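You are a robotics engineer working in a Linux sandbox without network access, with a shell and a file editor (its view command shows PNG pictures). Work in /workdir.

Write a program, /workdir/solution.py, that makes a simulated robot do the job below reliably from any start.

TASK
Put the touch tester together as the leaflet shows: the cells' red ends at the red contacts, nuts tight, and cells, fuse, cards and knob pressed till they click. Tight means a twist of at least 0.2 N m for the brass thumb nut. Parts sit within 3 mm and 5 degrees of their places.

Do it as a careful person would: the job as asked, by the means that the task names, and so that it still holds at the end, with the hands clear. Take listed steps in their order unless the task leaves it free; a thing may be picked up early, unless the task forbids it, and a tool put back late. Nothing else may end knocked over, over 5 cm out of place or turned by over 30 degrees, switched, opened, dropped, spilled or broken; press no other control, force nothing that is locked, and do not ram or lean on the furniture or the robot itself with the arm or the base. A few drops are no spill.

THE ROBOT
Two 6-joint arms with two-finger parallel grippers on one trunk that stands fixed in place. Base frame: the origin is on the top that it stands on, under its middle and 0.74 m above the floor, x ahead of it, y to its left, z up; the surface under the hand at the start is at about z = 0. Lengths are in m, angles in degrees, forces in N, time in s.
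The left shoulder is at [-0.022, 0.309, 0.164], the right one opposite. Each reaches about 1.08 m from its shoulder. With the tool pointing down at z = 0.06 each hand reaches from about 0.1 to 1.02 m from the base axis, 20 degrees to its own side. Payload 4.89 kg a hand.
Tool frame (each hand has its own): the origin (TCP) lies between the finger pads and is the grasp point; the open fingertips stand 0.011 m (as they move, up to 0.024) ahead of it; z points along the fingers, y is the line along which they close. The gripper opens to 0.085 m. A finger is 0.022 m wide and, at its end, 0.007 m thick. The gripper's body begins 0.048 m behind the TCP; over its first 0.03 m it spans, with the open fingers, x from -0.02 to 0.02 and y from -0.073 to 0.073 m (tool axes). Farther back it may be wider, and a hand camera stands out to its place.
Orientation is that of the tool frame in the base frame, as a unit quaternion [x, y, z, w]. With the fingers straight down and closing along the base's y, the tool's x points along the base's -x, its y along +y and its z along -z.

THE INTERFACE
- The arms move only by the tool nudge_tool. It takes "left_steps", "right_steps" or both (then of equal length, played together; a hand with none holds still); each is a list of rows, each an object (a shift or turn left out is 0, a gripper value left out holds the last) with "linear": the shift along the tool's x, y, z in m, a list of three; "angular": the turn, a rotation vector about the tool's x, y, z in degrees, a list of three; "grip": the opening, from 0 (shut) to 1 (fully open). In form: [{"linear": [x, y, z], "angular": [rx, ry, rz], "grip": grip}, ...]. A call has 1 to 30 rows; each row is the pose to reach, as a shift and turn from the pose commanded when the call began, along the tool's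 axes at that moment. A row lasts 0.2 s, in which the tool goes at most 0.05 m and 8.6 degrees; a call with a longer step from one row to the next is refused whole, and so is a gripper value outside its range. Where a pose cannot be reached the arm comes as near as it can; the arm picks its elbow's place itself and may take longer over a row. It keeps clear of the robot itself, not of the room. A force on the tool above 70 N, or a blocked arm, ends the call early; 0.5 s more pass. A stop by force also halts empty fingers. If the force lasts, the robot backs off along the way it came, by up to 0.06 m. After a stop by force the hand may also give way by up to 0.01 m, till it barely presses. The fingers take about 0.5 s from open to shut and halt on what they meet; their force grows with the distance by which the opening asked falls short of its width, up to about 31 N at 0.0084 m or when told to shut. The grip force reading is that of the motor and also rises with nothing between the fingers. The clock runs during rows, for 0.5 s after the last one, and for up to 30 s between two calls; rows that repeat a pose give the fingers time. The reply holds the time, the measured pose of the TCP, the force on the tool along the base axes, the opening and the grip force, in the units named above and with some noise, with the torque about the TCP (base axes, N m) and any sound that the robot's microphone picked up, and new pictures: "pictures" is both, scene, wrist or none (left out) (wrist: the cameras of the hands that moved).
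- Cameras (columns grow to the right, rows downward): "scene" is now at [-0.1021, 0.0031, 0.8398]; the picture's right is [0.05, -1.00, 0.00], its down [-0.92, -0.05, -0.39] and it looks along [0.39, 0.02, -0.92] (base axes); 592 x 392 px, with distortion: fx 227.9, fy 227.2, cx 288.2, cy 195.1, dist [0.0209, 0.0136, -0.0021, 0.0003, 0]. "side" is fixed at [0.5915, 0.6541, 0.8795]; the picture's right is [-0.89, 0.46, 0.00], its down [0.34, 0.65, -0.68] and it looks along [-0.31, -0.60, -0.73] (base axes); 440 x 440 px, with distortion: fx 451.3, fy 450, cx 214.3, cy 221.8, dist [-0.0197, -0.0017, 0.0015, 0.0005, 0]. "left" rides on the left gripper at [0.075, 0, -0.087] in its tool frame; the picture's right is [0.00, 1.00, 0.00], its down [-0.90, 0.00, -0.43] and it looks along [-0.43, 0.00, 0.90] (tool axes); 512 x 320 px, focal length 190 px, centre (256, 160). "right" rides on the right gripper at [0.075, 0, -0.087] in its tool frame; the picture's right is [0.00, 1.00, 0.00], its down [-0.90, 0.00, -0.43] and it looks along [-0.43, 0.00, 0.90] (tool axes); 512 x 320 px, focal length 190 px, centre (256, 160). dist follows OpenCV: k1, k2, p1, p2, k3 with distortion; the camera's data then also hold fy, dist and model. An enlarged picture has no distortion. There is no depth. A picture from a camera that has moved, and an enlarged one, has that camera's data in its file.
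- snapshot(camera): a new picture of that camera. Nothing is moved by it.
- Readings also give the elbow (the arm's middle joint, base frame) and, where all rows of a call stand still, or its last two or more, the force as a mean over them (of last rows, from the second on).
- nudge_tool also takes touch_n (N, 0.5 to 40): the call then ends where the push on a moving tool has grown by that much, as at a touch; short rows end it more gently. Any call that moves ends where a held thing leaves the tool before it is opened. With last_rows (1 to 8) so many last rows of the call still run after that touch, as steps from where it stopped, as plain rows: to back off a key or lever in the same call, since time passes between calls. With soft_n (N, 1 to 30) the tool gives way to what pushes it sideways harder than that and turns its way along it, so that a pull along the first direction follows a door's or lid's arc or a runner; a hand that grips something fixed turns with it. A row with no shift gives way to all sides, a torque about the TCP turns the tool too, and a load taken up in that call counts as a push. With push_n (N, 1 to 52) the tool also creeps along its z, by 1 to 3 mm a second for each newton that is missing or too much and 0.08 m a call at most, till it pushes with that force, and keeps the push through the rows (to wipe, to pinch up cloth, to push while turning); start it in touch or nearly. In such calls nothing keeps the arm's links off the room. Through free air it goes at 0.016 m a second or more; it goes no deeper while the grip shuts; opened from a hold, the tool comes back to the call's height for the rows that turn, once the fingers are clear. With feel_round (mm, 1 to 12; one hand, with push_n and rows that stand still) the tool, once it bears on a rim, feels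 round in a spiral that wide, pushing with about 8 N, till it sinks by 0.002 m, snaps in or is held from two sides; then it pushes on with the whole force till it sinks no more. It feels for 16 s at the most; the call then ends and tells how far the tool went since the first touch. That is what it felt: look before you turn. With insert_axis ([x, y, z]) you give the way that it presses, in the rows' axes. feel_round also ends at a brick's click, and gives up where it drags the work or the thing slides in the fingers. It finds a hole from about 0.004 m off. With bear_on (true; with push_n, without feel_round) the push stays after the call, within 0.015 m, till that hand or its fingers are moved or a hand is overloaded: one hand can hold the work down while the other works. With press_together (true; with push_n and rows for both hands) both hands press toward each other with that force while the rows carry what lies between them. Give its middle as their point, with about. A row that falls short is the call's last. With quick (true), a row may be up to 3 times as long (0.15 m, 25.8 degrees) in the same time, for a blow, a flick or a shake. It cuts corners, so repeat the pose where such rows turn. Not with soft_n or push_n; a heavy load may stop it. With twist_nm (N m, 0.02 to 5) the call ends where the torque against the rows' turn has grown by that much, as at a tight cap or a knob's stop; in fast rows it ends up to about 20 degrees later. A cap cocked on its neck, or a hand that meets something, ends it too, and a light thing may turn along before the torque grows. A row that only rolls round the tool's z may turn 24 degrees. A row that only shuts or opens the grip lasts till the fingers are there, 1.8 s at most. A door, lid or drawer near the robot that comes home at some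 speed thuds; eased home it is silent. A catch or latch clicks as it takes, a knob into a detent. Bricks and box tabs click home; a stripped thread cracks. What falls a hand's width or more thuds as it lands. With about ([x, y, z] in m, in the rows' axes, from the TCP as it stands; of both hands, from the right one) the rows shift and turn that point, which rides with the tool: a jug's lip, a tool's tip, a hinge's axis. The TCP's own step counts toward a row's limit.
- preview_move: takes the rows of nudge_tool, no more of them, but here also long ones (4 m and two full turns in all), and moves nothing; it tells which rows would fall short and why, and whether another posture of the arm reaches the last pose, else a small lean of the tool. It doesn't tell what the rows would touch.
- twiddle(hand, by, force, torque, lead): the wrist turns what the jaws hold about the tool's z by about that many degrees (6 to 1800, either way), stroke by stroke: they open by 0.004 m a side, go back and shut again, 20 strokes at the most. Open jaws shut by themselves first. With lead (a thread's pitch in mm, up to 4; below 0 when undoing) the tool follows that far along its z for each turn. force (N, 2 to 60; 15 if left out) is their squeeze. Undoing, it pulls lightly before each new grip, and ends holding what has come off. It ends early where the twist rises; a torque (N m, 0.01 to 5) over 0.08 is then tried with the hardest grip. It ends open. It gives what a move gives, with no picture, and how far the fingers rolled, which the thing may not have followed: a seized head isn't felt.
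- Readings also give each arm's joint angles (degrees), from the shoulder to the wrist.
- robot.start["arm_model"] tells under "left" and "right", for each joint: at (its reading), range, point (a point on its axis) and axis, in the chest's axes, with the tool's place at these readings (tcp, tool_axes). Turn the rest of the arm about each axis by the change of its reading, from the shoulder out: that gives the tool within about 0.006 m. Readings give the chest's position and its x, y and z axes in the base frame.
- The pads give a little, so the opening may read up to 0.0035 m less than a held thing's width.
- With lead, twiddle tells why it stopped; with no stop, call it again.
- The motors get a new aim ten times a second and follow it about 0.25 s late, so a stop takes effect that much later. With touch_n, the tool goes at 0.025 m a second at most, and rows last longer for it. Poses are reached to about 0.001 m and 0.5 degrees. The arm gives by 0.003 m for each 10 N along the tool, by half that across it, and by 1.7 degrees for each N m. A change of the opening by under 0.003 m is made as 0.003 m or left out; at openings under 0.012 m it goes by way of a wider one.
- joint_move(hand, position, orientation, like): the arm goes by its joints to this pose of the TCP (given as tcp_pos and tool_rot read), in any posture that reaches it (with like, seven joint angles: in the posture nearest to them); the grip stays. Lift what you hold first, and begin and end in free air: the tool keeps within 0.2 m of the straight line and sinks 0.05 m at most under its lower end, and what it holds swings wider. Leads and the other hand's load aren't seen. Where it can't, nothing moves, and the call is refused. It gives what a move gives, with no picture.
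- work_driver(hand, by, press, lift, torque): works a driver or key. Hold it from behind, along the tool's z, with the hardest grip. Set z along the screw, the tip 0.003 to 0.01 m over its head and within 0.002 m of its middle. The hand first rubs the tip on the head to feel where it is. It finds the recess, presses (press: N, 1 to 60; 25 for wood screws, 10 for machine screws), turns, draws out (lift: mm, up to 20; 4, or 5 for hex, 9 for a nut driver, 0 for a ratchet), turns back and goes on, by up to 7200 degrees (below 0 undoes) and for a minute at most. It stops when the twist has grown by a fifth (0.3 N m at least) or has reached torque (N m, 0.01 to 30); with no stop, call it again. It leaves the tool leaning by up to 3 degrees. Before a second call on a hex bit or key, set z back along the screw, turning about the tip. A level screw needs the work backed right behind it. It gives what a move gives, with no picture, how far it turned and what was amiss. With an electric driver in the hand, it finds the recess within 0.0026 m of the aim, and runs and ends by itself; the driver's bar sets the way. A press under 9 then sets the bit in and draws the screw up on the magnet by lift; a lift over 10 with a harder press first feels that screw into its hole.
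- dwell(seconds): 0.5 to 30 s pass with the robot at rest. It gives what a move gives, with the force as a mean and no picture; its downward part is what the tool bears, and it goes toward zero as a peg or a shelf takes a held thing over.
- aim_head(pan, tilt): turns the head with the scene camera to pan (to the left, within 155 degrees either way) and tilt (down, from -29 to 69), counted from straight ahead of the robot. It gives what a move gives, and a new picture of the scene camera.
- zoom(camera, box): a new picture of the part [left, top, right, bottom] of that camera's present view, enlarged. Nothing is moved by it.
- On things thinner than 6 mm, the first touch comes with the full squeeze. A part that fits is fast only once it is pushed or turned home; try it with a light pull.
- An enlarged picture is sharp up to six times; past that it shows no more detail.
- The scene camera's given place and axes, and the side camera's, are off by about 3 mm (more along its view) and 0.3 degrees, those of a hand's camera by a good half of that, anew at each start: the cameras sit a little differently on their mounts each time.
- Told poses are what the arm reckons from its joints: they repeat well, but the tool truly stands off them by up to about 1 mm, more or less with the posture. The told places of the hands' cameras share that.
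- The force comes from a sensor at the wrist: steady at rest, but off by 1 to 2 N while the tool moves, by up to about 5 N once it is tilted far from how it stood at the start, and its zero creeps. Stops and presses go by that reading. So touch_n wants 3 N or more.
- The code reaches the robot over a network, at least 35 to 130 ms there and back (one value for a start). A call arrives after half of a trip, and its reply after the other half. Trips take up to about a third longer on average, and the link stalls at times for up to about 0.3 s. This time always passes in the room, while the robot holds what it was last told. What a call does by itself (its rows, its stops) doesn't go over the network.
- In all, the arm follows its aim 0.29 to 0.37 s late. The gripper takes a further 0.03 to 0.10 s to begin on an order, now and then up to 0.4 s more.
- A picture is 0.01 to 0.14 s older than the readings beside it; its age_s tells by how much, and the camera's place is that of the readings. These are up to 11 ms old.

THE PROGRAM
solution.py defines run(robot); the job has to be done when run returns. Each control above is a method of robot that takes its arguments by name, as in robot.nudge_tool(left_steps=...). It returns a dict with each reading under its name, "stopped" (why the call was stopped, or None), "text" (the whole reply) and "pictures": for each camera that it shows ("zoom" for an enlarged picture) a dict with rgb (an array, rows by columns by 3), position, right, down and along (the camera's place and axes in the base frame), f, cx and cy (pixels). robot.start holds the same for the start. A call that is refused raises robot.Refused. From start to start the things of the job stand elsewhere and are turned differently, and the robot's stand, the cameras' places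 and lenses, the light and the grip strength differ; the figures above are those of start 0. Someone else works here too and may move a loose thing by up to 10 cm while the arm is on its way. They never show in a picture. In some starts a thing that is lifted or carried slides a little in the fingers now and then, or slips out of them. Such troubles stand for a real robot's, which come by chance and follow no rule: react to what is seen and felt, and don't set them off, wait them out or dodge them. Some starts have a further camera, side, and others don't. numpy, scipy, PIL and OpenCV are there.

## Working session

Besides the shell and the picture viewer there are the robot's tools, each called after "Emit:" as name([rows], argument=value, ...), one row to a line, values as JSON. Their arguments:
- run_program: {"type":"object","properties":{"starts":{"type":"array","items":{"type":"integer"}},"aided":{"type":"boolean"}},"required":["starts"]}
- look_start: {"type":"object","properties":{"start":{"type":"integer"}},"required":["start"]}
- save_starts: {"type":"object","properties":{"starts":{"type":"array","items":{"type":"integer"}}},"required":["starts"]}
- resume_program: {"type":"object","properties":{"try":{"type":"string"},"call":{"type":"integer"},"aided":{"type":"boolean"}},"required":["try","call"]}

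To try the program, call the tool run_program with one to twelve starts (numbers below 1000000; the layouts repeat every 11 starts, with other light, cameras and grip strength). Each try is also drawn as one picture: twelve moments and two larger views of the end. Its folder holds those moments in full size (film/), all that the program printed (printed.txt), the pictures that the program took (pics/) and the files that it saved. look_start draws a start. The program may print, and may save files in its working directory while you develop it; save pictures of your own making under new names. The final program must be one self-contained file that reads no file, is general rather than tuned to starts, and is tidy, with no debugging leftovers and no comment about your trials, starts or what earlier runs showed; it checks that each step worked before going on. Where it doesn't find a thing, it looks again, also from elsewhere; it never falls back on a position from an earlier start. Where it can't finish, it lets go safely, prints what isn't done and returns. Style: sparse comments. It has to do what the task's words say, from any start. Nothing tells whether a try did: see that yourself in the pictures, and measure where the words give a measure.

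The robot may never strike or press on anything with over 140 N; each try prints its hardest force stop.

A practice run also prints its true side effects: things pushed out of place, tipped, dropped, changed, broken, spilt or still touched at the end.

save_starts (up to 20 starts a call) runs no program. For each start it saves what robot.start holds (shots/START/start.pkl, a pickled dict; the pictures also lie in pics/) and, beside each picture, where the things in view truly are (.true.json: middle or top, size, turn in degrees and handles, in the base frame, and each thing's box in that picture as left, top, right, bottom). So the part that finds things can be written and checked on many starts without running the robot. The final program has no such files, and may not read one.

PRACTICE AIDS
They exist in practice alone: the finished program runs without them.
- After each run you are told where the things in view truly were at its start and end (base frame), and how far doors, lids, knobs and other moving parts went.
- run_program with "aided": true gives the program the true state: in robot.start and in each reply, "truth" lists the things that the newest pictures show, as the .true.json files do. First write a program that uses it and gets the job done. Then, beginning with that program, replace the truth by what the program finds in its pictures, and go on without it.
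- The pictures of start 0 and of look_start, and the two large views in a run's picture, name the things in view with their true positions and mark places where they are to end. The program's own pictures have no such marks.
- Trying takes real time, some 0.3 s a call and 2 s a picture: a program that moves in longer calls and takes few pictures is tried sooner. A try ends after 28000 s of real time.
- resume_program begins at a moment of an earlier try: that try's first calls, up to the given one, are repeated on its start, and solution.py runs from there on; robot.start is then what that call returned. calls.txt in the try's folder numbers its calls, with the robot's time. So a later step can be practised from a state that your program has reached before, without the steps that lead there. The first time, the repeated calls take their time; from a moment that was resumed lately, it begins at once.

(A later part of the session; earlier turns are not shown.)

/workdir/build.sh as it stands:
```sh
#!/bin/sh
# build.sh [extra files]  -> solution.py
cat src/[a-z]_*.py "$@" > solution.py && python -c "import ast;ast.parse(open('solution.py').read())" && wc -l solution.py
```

```bash
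cd /workdir && sed -n 260,470p src/d_sight.py; cat exp/dev.py exp/trace.py exp/rec.py exp/full.py exp/chance.py exp/rain.py
```

```text
def refine(views, kind, T, slack, doubt, axes=None, shape=None):
    """Fits a pose that may be off by `doubt`, both directly and by way of the thing's silhouette."""
    if not views:
        return T, 0.0
    pixel = np.mean([np.linalg.norm(view.eye - apply(T, kind.shape.middle)) / view.f for view in views])
    shape = shape or (kind.standing if kind.standing and T[2, 2] > 0.9 else kind.shape)
    fits = [fit(views, shape, T, slack, np.clip(doubt / pixel, 2.5, 10), axes)]
    if kind.core:
        colours, core = kind.core
        rough = fit([silhouette(view, colours) for view in views], core, T, slack, max(2 * doubt / pixel, 3), axes)[0]
        fits += [fit(views, shape, rough @ flat(EZ * 0, a), slack, np.clip(0.6 * MM / pixel, 2, 5), axes) for a in kind.phases]
    return max(fits, key=lambda f: f[1])


def sighting(views, kind, T, known):
    """The mark and the fitted pose of a thing that is thought to lie at a pose. It loses marks for being sunk
    into what it lies on, or high in the air."""
    middle = apply(T, kind.shape.middle)
    T, score = refine(facing(views, middle, kind.reach, 3), kind, T, kind.slack, 1.5 * MM + 0.02 * kind.reach)
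    floor = 0.0 if kind.standing and T[2, 2] > 0.9 else floor_under(apply(T, kind.shape.middle), known)
    height = apply(T, kind.hull)[:, 2].min() - floor
    doubt = 0.014 * min(math.dist(view.eye, middle) for view in views) + 0.02 * kind.reach
    amiss = np.clip(-height / doubt, 0, 1) ** 2 if height < 0.055 else 1
    return score * agreement(views, kind, T[None])[0] ** 2 * (1 - 0.3 * amiss), T


def locate(views, kind, known, allowed, count=3, floor=0.0, tumbled=False):
    """Sightings of a kind of thing at places that `allowed` accepts, the best first. It lies in a usual way on or
    a little above `floor`, or else has tumbled into any attitude."""
    options = []
    for view in views:
        expect(view, known)
    for point, sights in sites(views, kind, floor, 0.4 if tumbled else 1):
        shown = facing(views, point, 1.5 * kind.reach + 0.01 * tumbled, 4) if allowed(point) else []
        best = []
        if shown and tumbled:
            poses = np.concatenate([guesses(kind, rest, sights[:1], np.arange(0, 0.056, 0.005)) for rest in kind.tumbles])
            best = [(mark, T, likeness) for mark, T in unlike_best(kind, poses, likeness(shown, kind, poses), 8)]
        for rest in kind.rests if shown and not tumbled else ():
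            poses = guesses(kind, rest, sights[:2], floor + kind.lifts)
            judge = agreement if rest is kind.rests[0] else likeness
            best += [(agreement(shown, kind, T[None])[0], T, judge)
                     for _, T in unlike_best(kind, poses, judge(shown, kind, poses), kind.tries)]
        if best and max(guess[0] for guess in best) > (0.4 if tumbled else 0.55):
            options.append((max(guess[0] for guess in best), best, shown))
    sightings = []
    for top, best, shown in sorted(options, key=lambda o: -o[0])[:count]:
        fits = [sighting(shown, kind, jiggle(shown, kind, T, judge, tumbled), known)
                for mark, T, judge in best if mark > top - 0.2]
        mark, T = max(fits, key=lambda f: f[0])
        sightings.append((mark * (0.9 if tumbled else 1), T))
    for cover in (thing for thing in known if thing.kind.name == "cover" and kind.name == "white card" and tumbled):
        fits = [sighting(views, kind, T, known) for T in traces(views, kind, cover, allowed)]
        sightings += [(mark * min(1.0, 2 * mark), T) for mark, T in fits]
    distinct = []
    for mark, T in sorted(sightings, key=lambda s: -s[0]):
        middle, within = apply(T, kind.shape.middle), apply(T, kind.probes[kind.colours & MAT == 0])
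        if all(np.linalg.norm(middle - apply(U, kind.shape.middle)) > 0.014 for _, U in distinct) and \
                all(np.mean(thing.distance(within) < -1 * MM) < 0.25 for thing in known):
            distinct.append((mark, T))
    return distinct


# ---------------------------------------------------------------- the room

class Thing:
    """A part at a pose. `doubts` counts the vain tries to grip it, and is below zero if it has gone astray.
    `misses` counts those that met nothing; `bumps` are the fingers' ends where they met something beside it.
    It is `caught` once it has clicked or taken its thread, and `balky` if it has to come out of its seat again."""

    def __init__(self, kind, T):
        self.kind, self.T = kind, T
        self.seat, self.caught, self.balky = None, False, False
        self.doubts, self.misses, self.bumps = 0, 0, []

    def bounds(self, spare):
        return self.middle + np.vstack([np.eye(3), -np.eye(3)]) * (0.75 * self.kind.reach + spare)

    @property
    def middle(self):
        return apply(self.T, self.kind.shape.middle)

    def distance(self, points):
        gaps = np.linalg.norm(points - self.middle, axis=1) - self.kind.reach
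        near = gaps < 0.08
        if near.any():
            gaps[near] = np.maximum(gaps[near], self.kind.shape.distance(apply(inv(self.T), points[near])))
        return gaps


class Room:
    """The bench as far as it is known: walls, cartons, leaflet, parts, and the low rests that are not mat."""
    CELL, CORNER, COUNT = 0.003, np.array([-0.15, -0.9]), (300, 600)
    RESTS, TABLE = "rests", "table"

    def __init__(self):
        self.things, self.feet = [], []
        self.wall, self.cartons, self.leaflet = -0.69, 0.47, None
        self.mat, self.footprints = np.zeros(self.COUNT, bool), {}
        self.bare = np.zeros(self.COUNT, np.float32)
        self.spots = np.pad(np.stack(np.indices(self.COUNT), -1) * self.CELL + self.CORNER, ((0, 0), (0, 0), (0, 1)))

    def read(self, chart, points):
        cells = np.rint((np.asarray(points)[..., :2] - self.CORNER) / self.CELL).astype(int)
        return chart[tuple(np.moveaxis(np.clip(cells, 0, np.array(self.COUNT) - 1), -1, 0))]

    def distance(self, points, skip=()):
        x, y, z = points.T
        gaps = [y - self.wall, self.cartons + 0.2 - x, np.maximum(self.cartons - 0.008 - x, z - 0.108)]
        gaps += [np.maximum(np.hypot(x - a, y - b) - COLLAR, np.abs(z - 0.057) - 0.022) for a, b, _ in self.feet]
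        if self.TABLE not in skip:
            gaps.append(z)
        if self.leaflet is None:
            gaps.append(np.maximum(0.38 - x, z - 0.27))
        else:
            gaps.append(LEAFLET.distance(apply(inv(self.leaflet), points)) - 0.002)
        if self.RESTS not in skip:
            gaps.append(self.from_rests(points))
        low, high = points.min(0) - 0.05, points.max(0) + 0.05
        near = [t for t in self.things if np.all(np.abs(t.middle - np.clip(t.middle, low, high)) < t.kind.reach)]
        return np.min(gaps + [thing.distance(points) for thing in near if thing not in skip], axis=0)

    def from_rests(self, points):
        return np.maximum(self.read(self.bare, points), points[:, 2] - 0.017)

    def chart(self, views):
        """Notes where the pictures show the mat."""
        for view in views:
            steep = view.eye[2] > 0.5 * np.linalg.norm(self.spots - view.eye, axis=-1)
            seen = np.zeros(self.COUNT, np.uint8)
            seen[steep] = labels_at(view, self.spots[steep]) == MAT
            self.mat |= cv2.morphologyEx(seen, cv2.MORPH_OPEN, np.ones((2, 2))) > 0
        self.bare = self.measure(np.any([self.mat, *self.footprints.values()], axis=0))

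    def under(self, thing, spare):
        corners = (apply(thing.T, thing.kind.shape.points)[:, :2] - self.CORNER) / self.CELL
        under = np.zeros(self.COUNT, np.uint8)
        cv2.fillConvexPoly(under, cv2.convexHull(np.rint(corners[:, ::-1]).astype(np.int32)), 1)
        return cv2.dilate(under, np.ones((2 * spare + 1,) * 2)) > 0

    def add(self, thing, views=()):
        """Takes note of a thing; what hides the mat under it is no rest to beware of."""
        if thing not in self.things:
            self.things.append(thing)
        self.footprints[thing] = self.under(thing, 1 if views else 2)
        self.chart(views)

    def remove(self, thing, lifted=False):
        self.things.remove(thing)
        footprint = self.footprints.pop(thing, False)
        if lifted and apply(thing.T, thing.kind.hull)[:, 2].min() < 1 * MM and np.abs(thing.T[2, :3]).max() > 0.9999:
            self.mat |= footprint
        self.chart([])

    def measure(self, free):
        """Signed distances from what is not free, specks aside."""
        solid = cv2.morphologyEx((~free).astype(np.uint8), cv2.MORPH_OPEN, np.ones((5, 5)))
        inside, outside = (cv2.distanceTransform(a, cv2.DIST_L2, 5) for a in (solid, 1 - solid))
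        return (outside - inside) * self.CELL

    def vacant(self, thing):
        """A chart of how much room there is to lay a thing down."""
        free = self.mat & ~np.any([self.under(other, 2) for other in self.things if other is not thing], axis=0)
        return self.measure(free)

    def outline(self):
        """Finds the side wall, the leaflet and the row of cartons from the edges of the mat."""
        xs, ys = self.spots[:, 0, 0], self.spots[0, :, 1]
        share = self.mat[(xs > 0.15) & (xs < 0.45)].mean(0)
        self.wall = min(-0.69, ys[np.argmax(share > 0.45)] - 0.21)
        along = np.linspace(-200, 200, 11)
        inner = np.vstack([grid(along, (-90, -70, -30), [0]), grid((-204, 204), (-85, -70, -55), [0])]) * MM
        outer = np.vstack([grid(along, [-103], [0]), grid((-217, 217), (-95, -85, -75), [0])]) * MM
        middles = grid(np.arange(0.45, 0.68, 0.005), np.arange(-0.35, 0.35, 0.005), [0])
        best = 0.0
        for yaw in np.arange(-120, -60, 1.5):
            hidden, shown = (self.read(self.mat, middles[:, None] + apply(flat((0, 0, 0), yaw), points)).mean(1)
                             for points in (inner, outer))
            marks = shown * (1 - hidden)
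            if marks.max() > max(best, 0.55):
                best, self.leaflet = marks.max(), flat(middles[marks >= marks.max() - 0.01].mean(0), yaw)
        if self.leaflet is not None:
            beside = (np.abs(ys - self.leaflet[1, 3]) > 0.25) & (share > 0.45)
            share = self.mat[:, beside].mean(1)
            self.cartons = xs[np.argmax((xs > 0.44) & (share < 0.72))] - 0.003

    def backdrop(self):
        """Screens for the printed things at the back, whose pictures must not be taken for parts."""
        if self.leaflet is None:
            return []
        return [(CARTONS, pose(EX * self.cartons)), (LEAFLET_SCREEN, self.leaflet)]

    def from_backdrop(self, point):
        leaflet = 1.0 if self.leaflet is None else LEAFLET.distance(apply(inv(self.leaflet), [point * (1, 1, 0)]))[0]
        return min(self.cartons - point[0], leaflet - 0.01)

    def open(self, point):
        """Whether a loose part could lie at a point."""
        return self.from_backdrop(point) > 0 and self.read(self.bare, point) > -0.11

    def credible(self, sightings):
        """The sightings that are good enough, the best first, with less trust in those right by the backdrop."""
        marked = [(mark * (1 if self.from_backdrop(T[:3, 3]) > 0.025 else 0.5), T) for mark, T in sightings if mark > 0.15]
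        return sorted(marked, key=lambda m: -m[0])


import pickle, os, time
class Spy:
    """dev wrapper: counts calls, optional echo"""
    def __init__(self, robot, first=0):
        self.r, self.n, self.echo, self.start, self.Refused, self.last = robot, first, False, robot.start, robot.Refused, robot.start
    def __getattr__(self, name):
        f = getattr(self.r, name)
        def g(**k):
            try: r = f(**k)
            except self.Refused as x:
                print('refused', name, x); raise
            self.n += 1
            if 'truth' in r: self.truth = r['truth']
            if name == 'preview_move':
                if 'every row is in reach' not in r['text']: print('preview:', r['text'][:160].replace('\n', ' '))
            elif name != 'zoom':
                self.last = r
                extra = [l for l in r['text'].split('\n') if not l.startswith(('t:', 'left_', 'right_', 'left joints', 'right joints', 'chest', 'head pan'))]
                extra = [l for l in extra if 'as much as was asked' not in l]
                if extra and (self.echo or r['stopped']): print('  [%d]' % self.n, name, '|', ' / '.join(extra)[:500])
            return r
        return g
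def save_state(b, name):
    st = dict(n=b.spy.n, room=(b.room.mat, b.room.wall, b.room.cartons, b.room.leaflet),
              things=[(t.kind.name, t.T, t.seat) for t in b.room.things],
              arms=[dict(correction=a.correction, mount=a.mount, mat=a.mat, aim=a.aim) for a in b.arms],
              extra={k: v for k, v in vars(b).items() if isinstance(v, (int, float))})
    pickle.dump(st, open(name + '.st', 'wb'))
    print('==', name, b.spy.n)
def load_state(cls, robot, path):
    st = pickle.load(open(path, 'rb')); spy = Spy(robot, st['n'])
    class R: pass
    base = pickle.load(open('/workdir/shots/0/start.pkl', 'rb'))
    spy.start = {**base, **{k: v for k, v in robot.start.items() if k not in ('pictures',)}}
    b = cls(spy); b.spy = spy
    b.room.mat, b.room.wall, b.room.cartons, b.room.leaflet = st['room']; b.room.chart([])
    for n, T, seat in st['things']:
        t = Thing(KINDS[n], T); t.seat = seat; b.room.add(t, [])
    for a, d in zip(b.arms, st['arms']):
        vars(a).update(d)
        if gap(a.aim, a.T)[0] > 0.0015: a.aim = a.T.copy()
    vars(b).update(st['extra'])
    return b
def ps(T): return '%s %s' % ((T[:3, 3] * 1000).round(1), rotvec(T[:3, :3]).round(1))
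TN={'cover':'tester cover','chassis':'touch tester chassis','board':'main board','cell':'cell','nut':'brass thumb nut','knob':'round knob','fuse':'fuse'}
def tr(b, name):
    return [((np.array(t['centre']) * 1000).round(1).tolist(), round(t.get('yaw', 0), 1), t.get('tilt')) for t in getattr(b.spy, 'truth', []) if t['name'] == TN.get(name, name.replace(' card', ' model card'))]

def rel(arm, goal): return '%s F %s' % (((arm.T[:3, 3] - goal[:3, 3]) * 1000).round(1), np.round(arm.force, 1))
def wrap(cls, name, after):
    f = getattr(cls, name)
    def g(self, *a, **k):
        pre = self.face().T.copy() if name == 'register' else None
        r = f(self, *a, **k); s = after(self, r, *a, **({'pre': pre} if pre is not None else {}))
        if s: print(s)
        return r
    setattr(cls, name, g)
def err(b, t):
    c = [np.array(x[0]) for x in tr(b, t.kind.name)]
    return min(((t.middle * 1000 - x).round(1) for x in c), key=np.linalg.norm) if c else '?'
def _sink(self, r, goal, h): self.goal = goal
wrap(Arm, 'sink', _sink)
wrap(Job, 'inspect', lambda b, r, t, arm, *a: f' [{b.spy.n}] inspect {t.kind.name} {arm.name} {r} {ps(t.T)} err {err(b, t)}')
wrap(Job, 'search', lambda b, r, kind, *a: f' [{b.spy.n}] search {kind.name} {(apply(r, kind.shape.middle) * 1000).round()} up {r[2, :3].round(2)} true {tr(b, kind.name)}')
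def _gauge(b, r, arm):
    t = arm.load[0]; t.T = arm.T @ arm.load[1]; c = apply(arm.load[1], arm.grasp.centre) - apply(inv(arm.grasp.T), arm.grasp.centre)
    return f' [{b.spy.n}] gauge {r:.2f} slide {(c * 1000).round(1)} {rotvec((arm.load[1] @ arm.grasp.T)[:3, :3]).round(1)} err {err(b, t)}'
wrap(Job, 'gauge', _gauge)
wrap(Job, 'take', lambda b, r, arm, t, grip, way: f' [{b.spy.n}] took {arm.name} w{grip.width}/{arm.width:.1f} lean {lean(way.T):.0f} c{way.cost:.0f}')
wrap(Job, 'lay_down', lambda b, r, arm, w: f' [{b.spy.n}] laid down at {(arm.T[:2, 3] * 1000).round()}')
wrap(Job, 'pass_on', lambda b, r, arm, g: f' [{b.spy.n}] passed w{arm.other.width:.1f}')
wrap(Job, 'register', lambda b, r, v, pre: gap(pre, b.face().T)[0] > 0.0009 and f' [{b.spy.n}] unit moved {ps(inv(pre) @ b.face().T)}')
wrap(Job, 'insert', lambda b, r, arm, place: f' [{b.spy.n}] insert {r} touch {arm.touch} end {rel(arm, arm.goal)} {arm.sounds}')
wrap(Job, 'press', lambda b, r, t: f' [{b.spy.n}] pressed {b.worker.name} h {b.height * 1000:.1f} clicked {t.caught}')
wrap(Job, 'observe', lambda b, r, t, v: f' [{b.spy.n}] observe {r is not None and ps(r)}')
def state(robot, path):
    b = load_state(Job, robot, path); b.chassis = [t for t in b.room.things if t.kind.name == 'chassis'][0]
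    for t in b.room.things:
        if t.seat is not None: t.seat = min((s for n, s in STEPS if n == t.kind.name), key=lambda s: np.abs(s - t.seat).sum())
    return b
def steps(b, ks):
    for k in ks:
        print('##', k, STEPS[k][0]); b.install(*STEPS[k]); save_state(b, 's%d' % (k + 1))

_line = Arm.line
def line(self, goal, *a, **k):
    r = _line(self, goal, *a, **k)
    if k.get('touch_n') and hasattr(self, 'goal'): self.touch = rel(self, self.goal)
    return r
Arm.line = line
wrap(Job, 'aim_at', lambda b, r, arm, way, seat: r is not seat and f' [{b.spy.n}] pin at {ps(inv(seat) @ r)}')
_rec = Job.recover
def recover(b):
    _rec(b); print('   (touch', [getattr(a, 'touch', '') for a in b.arms], 'w', [round(a.width, 1) for a in b.arms], ')')
Job.recover = recover
wrap(Job, 'slide', lambda b, r, arm, t, grip, end: f' [{b.spy.n}] slid {arm.name} to {ps(t.T)} wanted {ps(end)} F {arm.force.round(1)}')
_best = Planner.best
def best(self):
    t0 = time.process_time(); p = _best(self)
    print('  plan', p and ('slide' if p.slide is not None else 'stage' if p.staging else 'pass' if p.meeting else 'direct', p.arm.name, 'w%.1f' % p.grip.width, 'g%.0f t%.0f' % (p.grip.cost, p.take.cost)), '%.0fs' % (time.process_time() - t0), 'at', ps(inv(Job.me.chassis.T) @ self.thing.T))
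    return p
Planner.best = best

import sys
EVENTS = []; DEPTH = [0]
def tagged(f, name):
    def g(w):
        s = f(w); s.tag = (name, w); return s
    return g
gripper_shape, finger_shape = tagged(gripper_shape, 'gripper_shape'), tagged(finger_shape, 'finger_shape')
for _k, _v in list(globals().items()):
    if isinstance(_v, Shape): _v.tag = _k
for _k, _v in KINDS.items():
    if _v.standing and not hasattr(_v.standing, 'tag'): _v.standing.tag = 'KINDS["%s"].standing' % _k
for _k, _v in PIN_ENDS.items(): _v.tag = 'PIN_ENDS["%s"]' % _k
_picture = Arm.picture
def picture(self, *boxes):
    v = _picture(self, *boxes); n = self.robot.n
    v.calls, v.arm, v.width = list(range(n - len(boxes) + 1, n + 1)), self, self.width; return v
Arm.picture = picture
def pack(x):
    if isinstance(x, View): return dict(view=x.calls, T=x.T, tool=x.tool, bars=x.bars, mat=x.arm.mat, arm=x.arm.name, width=x.width, screens=pack(x.screens))
    if isinstance(x, Shape): return dict(shape=getattr(x, 'tag', None))
    if isinstance(x, Kind): return dict(kind=x.name)
    if isinstance(x, Thing): return dict(thing=x.kind.name, T=x.T.copy(), seat=x.seat)
    if isinstance(x, (list, tuple)): return [pack(y) for y in x]
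    if isinstance(x, dict): return {k: pack(y) for k, y in x.items()}
    return None if callable(x) else x
def recorded(f):
    def g(*a, **k):
        DEPTH[0] += 1
        try: r = f(*a, **k)
        finally: DEPTH[0] -= 1
        fr = sys._getframe(1)
        while fr.f_code.co_name.startswith('<'): fr = fr.f_back
        if not DEPTH[0] and fr.f_code.co_name != 'calibrate':
            spy = Job.me.spy
            EVENTS.append(dict(n=spy.n, by=fr.f_code.co_name, f=f.__name__, a=pack(a), k=pack(k), r=r,
                               truth=[(t['name'], t['centre'], t.get('yaw')) for t in getattr(spy, 'truth', [])]))
        return r
    return g
fit, refine, locate = recorded(fit), recorded(refine), recorded(locate)

_run = run; _init = Job.__init__; _install = Job.install
def __init__(self, robot): _init(self, robot); self.spy = robot; Job.me = self
Job.__init__ = __init__
def install(self, name, seat):
    k = len(STEPS) - len(self.pending); print('##', k, name); _install(self, name, seat); save_state(self, 's%d' % (k + 1))
Job.install = install
class OverBudget(Exception): pass
_find = Job.find
def find(self, *a):
    if time.time() - self.t0 > globals().get('BUDGET', 4000): raise OverBudget()
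    return _find(self, *a)
Job.find = find
def run(robot):
    Job.t0 = time.time()
    import io, contextlib, traceback
    spy = Spy(robot); spy.echo = True; t0 = time.time()
    class Log:
        f = open('log.txt', 'w'); short = []
        def write(s, x):
            s.f.write(x); s.f.flush()
            if x.startswith(('Trying', 'Stopped', 'In leaving')): s.short.append(x[:110])
        def flush(s): pass
    with contextlib.redirect_stdout(Log()):
        try: _run(spy)
        except Exception: print('Stopped CRASH ' + traceback.format_exc()[-90:]); print(traceback.format_exc())
    pickle.dump(EVENTS, open('events.pkl', 'wb'))
    print('left', len(Job.me.pending), 'setbacks', len(Log.short), 'real', round(time.time() - t0), [x[:60] for x in Log.short if x.startswith('Stopped')])
SALT=2; BUDGET=4200; RAIN={1:1,2:2,3:3,5:1,6:1,7:1,9:1,10:1,11:1}

# drops parts over the tester instead of delivering them
RAINED = collections.Counter(); RNG = []
_deliver = Job.deliver
def deliver(self, arm, seat):
    thing = arm.load[0]; name = thing.kind.name; step = len(STEPS) - len(self.pending)
    if not RNG: RNG.append(np.random.default_rng(int(np.asarray(self.spy.start['pictures']['scene']['rgb']).sum()) + SALT))
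    if RAINED[step] >= RAIN.get(step, 0): return _deliver(self, arm, seat)
    way = self.planner(thing, seat).put(arm, arm.grasp); r = RNG[0]; self.use(arm)
    for _ in range(20):
        off = np.clip(r.normal(0, 28, 2), -60, 60) * MM
        if way and arm.go(shifted(way.T, np.array([*off, fitting(thing).hover]))): break
    else: return _deliver(self, arm, seat)
    RAINED[step] += 1; w = arm.width; arm.fingers(w + 9); arm.fingers(0)
    print('FORCED DROP', name, (apply(inv(self.chassis.T), arm.T[:3, 3]) * 1000).round(), 't', round(time.time() - self.t0))
    raise Setback('forced')
Job.deliver = deliver
ROUNDS = 30
_install0 = Job.install
def install(self, name, seat):
    try: _install0(self, name, seat)
    except Impasse as x:
        print('Stopped SKIP', name, x, tr(self, name)); save_state(self, 'f%d' % len(self.pending))
        self.last_seen.pop(name, None)
        for t in self.room.things:
            if t.kind.name == name and t.seat is None: t.doubts += 5 * (t.doubts != 0)
        if name in ('board', 'cover'): raise
Job.install = install
```

```bash
cd /workdir && cat src/c_arms.py
```

```text
# ---------------------------------------------------------------- kinematics and clearance

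UPPER, FORE, WRIST, TOOL, OFFSET = 0.425, 0.392, 0.1, 0.242, 0.134
LOWEST = np.array([-165, -90, 12, -60, 22, -168])
HIGHEST = np.array([165, 105, 157.5, 265, 158, 168])
CAMERA = at(75, 0, -87.8, np.array([[0, -0.9027, -0.4303], [1, 0, 0], [0, -0.4303, 0.9027]]))
COLLAR = 0.1
STAND = np.array([[0, 0, 0, 0, 0, 0.06, 0.048], [0.035, 0, 0.095, -0.08, 0, 0.095, 0.028],
                  [0, 0, 0.1, -0.15, 0, 0.8, 0.022]])


def ball_gaps(centres, radii, capsules):
    """Least gap between spheres (n, k, 3) and capsules (n or 1, m, 7), for each n."""
    a, run = capsules[:, None, :, :3], capsules[:, None, :, 3:6] - capsules[:, None, :, :3]
    to = centres[:, :, None] - a
    t = np.clip((to * run).sum(-1) / np.maximum((run * run).sum(-1), 1e-9), 0, 1)
    return (np.linalg.norm(to - t[..., None] * run, axis=-1) - radii[:, None] - capsules[:, None, :, 6]).min((1, 2))


class Chain:
    """One arm with its elbow up; the left one is the mirror image of the right."""

    def __init__(self, base):
        self.flip = np.array([1.0, -np.sign(base[1]), 1.0])
        self.base = np.asarray(base, float)

    def links(self, q):
        """Capsules (n, 8, 7) from the foot to the flange, and tool poses (n, 4, 4)."""
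        pan, lift, elbow, wrist, bend, roll = np.radians(np.atleast_2d(q)).T[:, :, None]
        out = np.cos(pan) * EX + np.sin(pan) * EY
        side = np.cos(pan) * EY - np.sin(pan) * EX

        def along(a):
            return np.cos(a) * EZ + np.sin(a) * out

        hub = self.base * self.flip + 0 * out
        shoulder = hub + 0.138 * side
        joint = shoulder + UPPER * along(lift)
        first = joint - 0.131 * side + FORE * along(lift + elbow)
        second = first + 0.127 * side
        reach = along(lift + elbow - wrist + np.pi / 2)
        third = second + WRIST * reach
        z = np.cos(bend) * side + np.sin(bend) * along(lift + elbow - wrist + np.pi)
        x = -np.cos(roll) * reach - np.sin(roll) * np.cross(z, reach)
        T = np.tile(np.eye(4), (len(z), 1, 1))
        T[:, :3, :3] = np.stack([x, np.cross(z, x), z], -1) * self.flip[:, None] * self.flip
        T[:, :3, 3] = (third + TOOL * z) * self.flip
        bones = [(hub - 0.164 * EZ, hub - 0.13 * EZ, 0.075), (hub - 0.1 * EZ, hub + 0.02 * EZ, 0.06),
                 (shoulder - 0.1 * side, shoulder + 0.02 * side, 0.06), (shoulder, joint, 0.052),
                 (joint - 0.13 * side, joint + 0.01 * side, 0.057), (joint - 0.131 * side, first, 0.04),
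                 (first - 0.02 * side, second, 0.042), (second - 0.01 * reach, third + 0.01 * reach, 0.042),
                 (third - 0.02 * z, third + 0.09 * z, 0.042)]
        capsules = [np.column_stack([a * self.flip, b * self.flip, np.full(len(z), r)]) for a, b, r in bones]
        return np.stack(capsules, 1), T

    def solve(self, poses):
        """Joint angles (n, 6) for tool poses; NaN where there are none within the limits."""
        poses = np.asarray(poses).reshape(-1, 4, 4)
        x, z = poses[:, :3, 0] * self.flip, poses[:, :3, 2] * self.flip
        centre = (poses[:, :3, 3] - self.base) * self.flip - TOOL * z
        with np.errstate(invalid="ignore", divide="ignore"):
            pan = np.arctan2(centre[:, 1], centre[:, 0]) - np.arcsin(OFFSET / np.hypot(centre[:, 0], centre[:, 1]))
            out = np.cos(pan)[:, None] * EX + np.sin(pan)[:, None] * EY
            bend = np.arccos(np.clip((z * np.cross(EZ, out)).sum(1), -1, 1))
            pitch = np.arctan2((z * out).sum(1), z[:, 2]) - np.pi / 2
            reach = np.cos(pitch)[:, None] * EZ + np.sin(pitch)[:, None] * out
            rest = centre - WRIST * reach
            u, v = (rest * out).sum(1), rest[:, 2]
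            elbow = np.arccos((u * u + v * v - UPPER ** 2 - FORE ** 2) / (2 * UPPER * FORE))
            lift = np.arctan2(u, v) - np.arctan2(FORE * np.sin(elbow), UPPER + FORE * np.cos(elbow))
            roll = np.arctan2((x * np.cross(reach, z)).sum(1), -(x * reach).sum(1))
            q = np.degrees(np.column_stack([pan, lift, elbow, lift + elbow - pitch + np.pi / 2, bend, roll]))
            q[:, 3] = (q[:, 3] + 76) % 360 - 76
        return q


def within_limits(q):
    return np.all((q >= LOWEST) & (q <= HIGHEST), axis=-1)


def arm_balls(capsules):
    """Spheres along the links beyond the shoulder."""
    counts = {3: 5, 4: 3, 5: 7, 6: 3, 7: 3, 8: 3}
    spots = [(k, t) for k, n in counts.items() for t in np.linspace(0, 1, n)]
    index, t = np.array([k for k, _ in spots]), np.array([t for _, t in spots])[None, :, None]
    return capsules[:, index, :3] * (1 - t) + capsules[:, index, 3:6] * t, capsules[0, index, 6]


def between(A, B, count):
    """Poses on the straight way from A to B, both included."""
    t = np.linspace(0, 1, count + 1)[:, None]
    poses = np.tile(np.eye(4), (count + 1, 1, 1))
    poses[:, :3, 3] = A[:3, 3] + (B[:3, 3] - A[:3, 3]) * t
    poses[:, :3, :3] = A[:3, :3] @ Rotation.from_rotvec(rotvec(A[:3, :3].T @ B[:3, :3]) * t, degrees=True).as_matrix()
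    return poses


def straight(A, B, step=0.01, turn=3.0):
    distance, degrees = gap(A, B)
    return between(A, B, max(1, math.ceil(max(distance / step, degrees / turn))))


def paced(poses, step, turn):
    """Thins out a dense path into rows."""
    rows, last = [], poses[0]
    for here, ahead in zip(poses[1:], poses[2:]):
        distance, degrees = gap(last, ahead)
        if distance > step or degrees > turn:
            rows.append(here)
            last = here
    return rows + [poses[-1]]


class Setback(Exception):
    """A move or a look did not work out; the step may be tried again."""


class Impasse(Exception):
    """The job cannot be finished."""


class Arm:
    """One arm with its gripper and camera."""

    def __init__(self, robot, name, room):
        self.robot, self.name, self.room = robot, name, room
        start = robot.start
        self.chain = Chain(np.add(start["arm_model"][name]["point"][0], start["chest position"]))
        room.feet.append(self.chain.base)
        self.other = None
        self.load = self.grasp = None
        self.mat = None
        self.sounds = ""
        self.correction = np.eye(4)
        self.note(start)
        self.aim = self.T.copy()
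        self.home = pose(np.array([0.4, -0.52, 0.35]) * self.chain.flip, DOWN)
        self.at_home = self.body(self.chain.solve(self.home), 85)
        self.mount = inv(self.T) @ View(start["pictures"][name]).told

    def note(self, reply):
        name = self.name
        self.T = pose(reply[name + "_tcp_pos"], Rotation.from_quat(reply[name + "_tool_rot"]).as_matrix())
        self.width = reply[name + "_gripper_width"] / MM
        self.force = np.array(reply.get(name + "_mean force", reply[name + "_ft_force"]))

    def call(self, tool, **arguments):
        reply = getattr(self.robot, tool)(**arguments)
        for arm in (self, self.other):
            arm.note(reply)
        self.sounds += " ".join(line for line in reply["text"].split("\n") if line.startswith("heard"))
        return reply

    def rows(self, poses, width=None):
        grip = {} if width is None else {"grip": float(np.clip(width / 85.0, 0, 1))}
        rows, last = [], np.zeros(3)
        for step in (inv(self.aim) @ T for T in poses):
            turn = rotvec(step[:3, :3])
            last = min(turn, turn - 360 * unit(turn + 1e-12), key=lambda v: np.linalg.norm(v - last))
            rows.append(dict(linear=step[:3, 3].tolist(), angular=last.tolist(), **grip))
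        return rows

    def play(self, poses, width=None, **options):
        """Runs through the poses; returns why it stopped early, if it did."""
        for k in range(0, len(poses), 30):
            part = poses[k:k + 30]
            reply = self.call("nudge_tool", **{self.name + "_steps": self.rows(part, width)}, **options)
            self.aim = part[-1].copy()
            distance, degrees = gap(self.aim, self.T)
            if reply["stopped"] or options.get("push_n") or distance > 0.015 or degrees > 3:
                self.aim = self.T.copy() if degrees > 1.5 else pose(self.T[:3, 3], self.aim[:3, :3])
                return reply["stopped"] or "fell short"
        return None

    def line(self, goal, step=0.02, hold=0, **options):
        return self.play(list(straight(self.aim, goal, step, 6.0)[1:]) + [goal] * hold, **options)

    def fingers(self, width):
        return self.play([self.aim] * 4, width)

    def roll_to(self, goal):
        """Moves by the joints to a pose close by that differs mainly by the roll of the wrist."""
        start, end = self.chain.solve([self.aim, goal])
        self.play([*self.chain.links(np.linspace(start, end, 2 + int(abs(end - start)[5] / 7))[1:])[1], goal])

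    def pause(self, seconds=0.5):
        self.call("dwell", seconds=seconds)

    def sink(self, goal, heights):
        """Comes down over a pose in stages and learns how far the arm stands off its aim; returns what to aim at."""
        aim = goal
        for height in heights:
            self.line(shifted(aim, EZ * height), 0.008, hold=1)
            here = shifted(self.T, EZ * (goal[2, 3] - self.T[2, 3]))
            aim = blend([aim] + [goal @ inv(here) @ aim] * 3)
        return aim

    # ---- clearance and routes

    def balls(self, poses, width, load=None):
        centres, radii = gripper_balls(width)
        if load is not None:
            thing, held = load
            centres = np.vstack([centres, apply(held, thing.kind.hull)])
            radii = np.concatenate([radii, np.zeros(len(thing.kind.hull))])
        return placed(poses, centres), radii

    def body(self, q=None, width=None):
        """Capsules that stand for the whole arm."""
        capsules, T = self.chain.links(self.chain.solve(self.T) if q is None else q)
        centres, radii = self.balls(T, width or self.width, self.load)
        return np.vstack([capsules[0], np.column_stack([centres[0], centres[0], radii])])

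    def own_gaps(self, q, width, load=None, partner=None, meeting=False):
        """Gaps to the robot's own body, beyond what its controller insists on."""
        capsules, T = self.chain.links(q)
        hand, limb = self.balls(T, width, load), arm_balls(capsules)
        partner = self.other.body() if partner is None else partner
        return np.min([ball_gaps(*hand, capsules[:, :4]) - 0.016, ball_gaps(*hand, STAND[None]) - 0.004,
                       ball_gaps(*hand, capsules[:, 5:6]) - 0.01,
                       ball_gaps(limb[0][:, -6:], limb[1][-6:], capsules[:, :4]) - 0.02,
                       ball_gaps(*limb, STAND[None]) - 0.012, ball_gaps(*limb, partner[None]) - 0.025,
                       ball_gaps(*limb, partner[None, 2:4]) - 0.034, ball_gaps(*hand, partner[None, 2:4]) - 0.038,
                       ball_gaps(*hand, partner[None, :9]) - 0.025,
                       ball_gaps(*hand, partner[None, 9:]) - (-1.0 if meeting else 0.008)], axis=0)

    def room_gaps(self, q, width, load=None, skip=(), pads=True):
        capsules, T = self.chain.links(q)
        hand, limb = self.balls(T, width, load), arm_balls(capsules)
        first = 0 if pads else 14
        centres = np.concatenate([hand[0][:, first:], limb[0][:, 8:]], axis=1)
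        radii = np.concatenate([hand[1][first:], limb[1][8:] + 0.008])
        return (self.room.distance(centres.reshape(-1, 3), skip).reshape(len(T), -1) - radii).min(1)

    def free(self, poses, margin=0.012, load=None, width=None):
        """Which tool poses can be held with room to spare."""
        q = self.chain.solve(poses)
        good = within_limits(q)
        width = self.width if width is None else width
        if good.any():
            good[good] = (self.own_gaps(q[good], width, load) > 0) & (self.room_gaps(q[good], width, load) > margin)
        return good

    def ways(self, start, goal):
        """Dense joint paths from one pose to another, the plainest first."""
        def by_line(A, B):
            return self.chain.solve(straight(A, B))

        def by_joints(A, B):
            a, b = self.chain.solve([A, B])
            span = np.abs(b - a) / (0.9, 0.9, 0.9, 1.5, 1.5, 2.5)
            return np.linspace(a, b, 2 + int(np.nan_to_num(span).max()))

        def outward(T, z):
            away = unit((T[:3, 3] - self.chain.base) * (1, 1, 0))
            near = max(0.0, 0.3 - (T[:3, 3] - self.chain.base) @ away)
            rise = max(0.0, z - T[2, 3])
            return shifted(T, EZ * rise + away * min(near, rise))

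        for z in (0.0, 0.12, 0.17, 0.24, 0.34):
            A, B = outward(start, z), outward(goal, z)
            for method in (by_line, by_joints):
                yield np.vstack([by_line(start, A), method(A, B), by_line(B, goal)])
        rolls = self.chain.solve([start, goal])[:, 5]
        chance = np.random.default_rng(0)
        for k in range(120):
            A, B = outward(start, chance.uniform(0, 0.3)), outward(goal, chance.uniform(0, 0.3))
            q = np.nan_to_num(self.chain.solve([A, B])).mean(0) + chance.normal(0, (12, 12, 12, 15, 15, 0))
            q[5] = chance.uniform(rolls.min(), rolls.max())
            via = self.chain.links(np.clip(q, LOWEST, HIGHEST))[1][0]
            yield np.vstack([by_line(start, A), by_joints(A, via), by_joints(via, B), by_line(B, goal)])

    def route(self, goal):
        """Clear paths to a pose: first those with ample room, then the widest of the tight ones."""
        tight = []
        for q in self.ways(self.aim, goal):
            beyond = np.maximum(LOWEST - q, q - HIGHEST)
            if not np.all(beyond < np.maximum(beyond[0], 0) + 1.5) or np.abs(np.diff(q, axis=0)).max() > 12:
                continue
            T = self.chain.links(q)[1]
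            from_ends = np.linalg.norm(T[:, :3, 3] - T[[0, -1], None, :3, 3], axis=2)
            abroad = np.linalg.norm(T[:, :2, 3] - T[[0, -1], None, :2, 3], axis=2).min(0) > 0.05
            centres, radii = self.balls(T[abroad], self.width, self.load)
            height = (centres[..., 2] - radii).min(initial=1.0)
            if height < 0.055:
                continue

            def clear(gaps, margin, widening):
                return np.all(gaps >= np.minimum(margin, (gaps[[0, -1], None] - 1.5 * MM + widening * from_ends).min(0)))

            room, own = self.room_gaps(q, self.width, self.load), self.own_gaps(q, self.width, self.load)
            T[0], T[-1] = self.aim, goal
            if height > 0.07 and clear(room, 0.018, 0.1) and clear(own, 0.003, 0.1):
                yield T
            elif clear(room, 0.006, 0) and clear(own, -0.008, 0):
                tight.append((-np.minimum(room, 0.018).mean() - np.minimum(own, 0).min(), T))
        yield from (T for _, T in sorted(tight, key=lambda t: t[0]))

    def allowed(self, path, further=()):
        """Asks the controller whether it can follow a path and then go on through some poses."""
        scale = 1.0
        while len(rows := paced(path, 0.05 * scale, 12 * scale) + list(further)) > 30:
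            scale *= 1.3
        try:
            return "every row is in reach" in self.robot.preview_move(**{self.name + "_steps": self.rows(rows)})["text"]
        except self.robot.Refused:
            return False

    def go(self, goal, further=()):
        """Travels through free air; returns False, without moving, if there is no way."""
        for path in itertools.islice(self.route(goal), 3):
            if self.allowed(path, further):
                rows = paced(path, 0.03 if self.load else 0.045, 8.0)
                stopped = self.play(rows + [goal])
                if stopped:
                    raise Setback(f"the {self.name} arm was stopped on its way: {stopped}")
                self.trim()
                return True
        return False

    def trim(self):
        """Keeps the tracked aim from drifting away from the readings."""
        distance, degrees = gap(self.aim, self.T)
        if distance > 1.5 * MM or degrees > 0.9:
            goal, self.aim = self.aim, self.T.copy()
            self.line(goal, hold=1)

    # ---- camera

    def picture(self, *boxes):
        """An enlarged picture of one part of the camera's view, or of four that make up the whole."""
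        shots = [self.robot.zoom(camera=self.name, box=[float(b) for b in box])["pictures"]["zoom"] for box in boxes]
        tiles = [np.asarray(shot["rgb"]) for shot in shots]
        rgb = np.vstack([np.hstack(tiles[:2]), np.hstack(tiles[2:])]) if len(tiles) == 4 else tiles[0]
        view = View({**shots[0], "rgb": rgb}, self.correction)
        view.tool = view.told @ inv(self.mount)
        view.screens = [(gripper_shape(self.width), view.tool), *self.room.backdrop()]
        view.bars = np.vstack([STAND, self.body()[:7], self.other.body()[:9]])
        if self.mat is not None:
            paint(view, self.mat)
        return view

    def overview(self):
        return self.picture(*[(x, y, x + 256, y + 160) for y in (0, 160) for x in (0, 256)])

    def look(self, points, spare=1.3, most=6.0):
        """An enlarged picture of the part of the view that holds the points."""
        local = apply(inv(self.T @ self.mount @ self.correction), np.atleast_2d(points))
        pixels = np.clip(local[:, :2] / np.maximum(local[:, 2:], 0.01) * 190.4 + (256, 160), 0, (512, 320))
        low, high = pixels.min(0), pixels.max(0)
        share = ((high - low) / (512, 320)).max() * spare
        if share > 0.75:
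            return self.overview()
        half = np.array([256, 160]) * max(share, 1 / most)
        middle = np.clip((low + high) / 2, half, (512, 320) - half)
        return self.picture([*(middle - half), *(middle + half)])

    def viewpoints(self, point, distance, taken):
        """Tool poses with a clear sight of a point, apart from the eyes `taken`; the handiest first."""
        away = heading(point - self.chain.base)
        leans = [(0, 0), (15, 0), (30, 0), (45, 0), (25, 50), (25, -50), (20, 180)]
        poses, costs = [], []
        for (lean, swing), yaw, side in itertools.product(leans, range(0, 360, 30), (-0.3, 0, 0.3)):
            R = frame(rot(EZ * (away + swing)) @ rot(EY * lean) @ -EZ, rot(EZ * yaw) @ EX)
            poses.append(pose(point - R @ (CAMERA[:3, 3] + distance * unit((-0.27, side, 1))), R))
            costs.append(lean + (0 if taken or side else 10))
        poses = np.array(poses)
        eyes = (poses @ CAMERA)[:, :3, 3]
        q = self.chain.solve(poses)
        travel = np.abs(q - self.chain.solve(self.T)) @ (0.3, 0.2, 0.2, 0.2, 0.2, 0.15)
        costs = costs + travel + [2 * max(0.0, angle(eye - point, EZ) - 25) for eye in eyes]
        good = self.free(poses, 0.02) & [all(angle(eye - point, old - point) > 28 for old in taken) for eye in eyes]
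        for k in np.argsort(np.where(good, costs, 1e9))[:good.sum()]:
            bars = np.vstack([STAND, self.chain.links(q[k])[0][0, :6], self.other.body()])
            above = point + np.linspace(0.06, distance, 8)[:, None] * unit(eyes[k] - point)
            if sight_gaps(eyes[k], point[None], bars)[0] > 0.012 and self.room.distance(above).min() > 0.008:
                yield poses[k]

    def calibrate(self):
        """Finds how the camera really sits on its mount, from the look of the fingers."""
        sights = []
        for width in (85, 50, 14):
            self.fingers(width)
            self.pause()
            for side in ((-1, 1) if width > 20 else (0,)):
                spot = np.array([4, side * (self.width / 2 + 3), tip(self.width) - 14]) * MM
                view = self.look(apply(self.T, spot), most=3.6)
                view.screens = []
                sights.append((view, finger_shape(self.width), inv(self.T) @ view.told))
        self.mount = blend([mount for _, _, mount in sights])
        for view, _, _ in sights:
            view.T = self.mount
        shapes = [shape for _, shape, _ in sights]
        views, T, score = [view for view, _, _ in sights], np.eye(4), 0.0
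        for step, width in ((2.2, 12), (0.7, 5)):
            offsets = np.array([p for p in grid(*[(0, -step, step)] * 3) if not (p[0] and p[1])]) * (1, 1, 2) * MM
            fits = [fit(views, shapes, shifted(T, self.mount[:3, :3] @ offset), (4, 4, 4, 0.2, 0.2, 0.2), width)
                    for offset in offsets]
            T, score = max(fits + [(T, score)], key=lambda f: f[1])
        self.correction = inv(self.mount) @ inv(T) @ self.mount
        return score
```

```bash
cd /workdir && cat t2.sh lg.py && (timeout 570 ./t2.sh 034 card,knob,fuse 2>&1 | tail -40)
```

```text
(python exp/t2.py $1 $2 0 2 $3 $4 > /tmp/q0 2>&1 & python exp/t2.py $1 $2 1 2 $3 $4 > /tmp/q1 2>&1; wait); cat /tmp/q0 /tmp/q1
python -c "
exec(open('/workdir/exp/off.py').read())
ims=sum([pickle.load(open('/tmp/ims%d.pkl'%k,'rb')) for k in (0,1)],[])
if ims: show(ims,8,1.0)"
import sys,glob,re
# lg.py RUNPREFIX [context]  : setbacks per run
ctx=int(sys.argv[2]) if len(sys.argv)>2 else 1
for f in sorted(glob.glob(f'runs/{sys.argv[1]}*/log.txt')):
    L=[l.rstrip() for l in open(f)]; print('=====',f.split('/')[1]); step=''; last=None; shown=-1
    for i,l in enumerate(L):
        if l.startswith('##'): step=l[3:]
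        bad=l.startswith(('Trying','Stopped','In leaving','refused')) or 'insert False' in l or 'clicked False' in l or re.search(r'inspect .* False',l) or 'search' in l or 'thud' in l or 'crack' in l or 'hardest' in l
        if bad:
            for j in range(max(shown+1,i-ctx),i+1):
                t=re.sub(r'\s+',' ',L[j]).replace('hand would fall short: ','').replace('the arm would meet ','').replace('Trying again: ','!! ')
                t=re.sub(r'row [\d, ]+\(','(',t); t=re.sub(r'; no clear posture.*|; the commanded.*','',t)
                print(f'{step:>10s}|',t[:150])
            shown=i
28 median mark 0.69 err 0.80
27 median mark 0.73 err 0.78
```

```bash
cd /workdir && ./build.sh exp/dev.py exp/trace.py exp/rec.py exp/full.py && df -h /workdir | tail -1
```

```text
2662 solution.py
/dev/vda        252G  6.5G   75G   8% /
```

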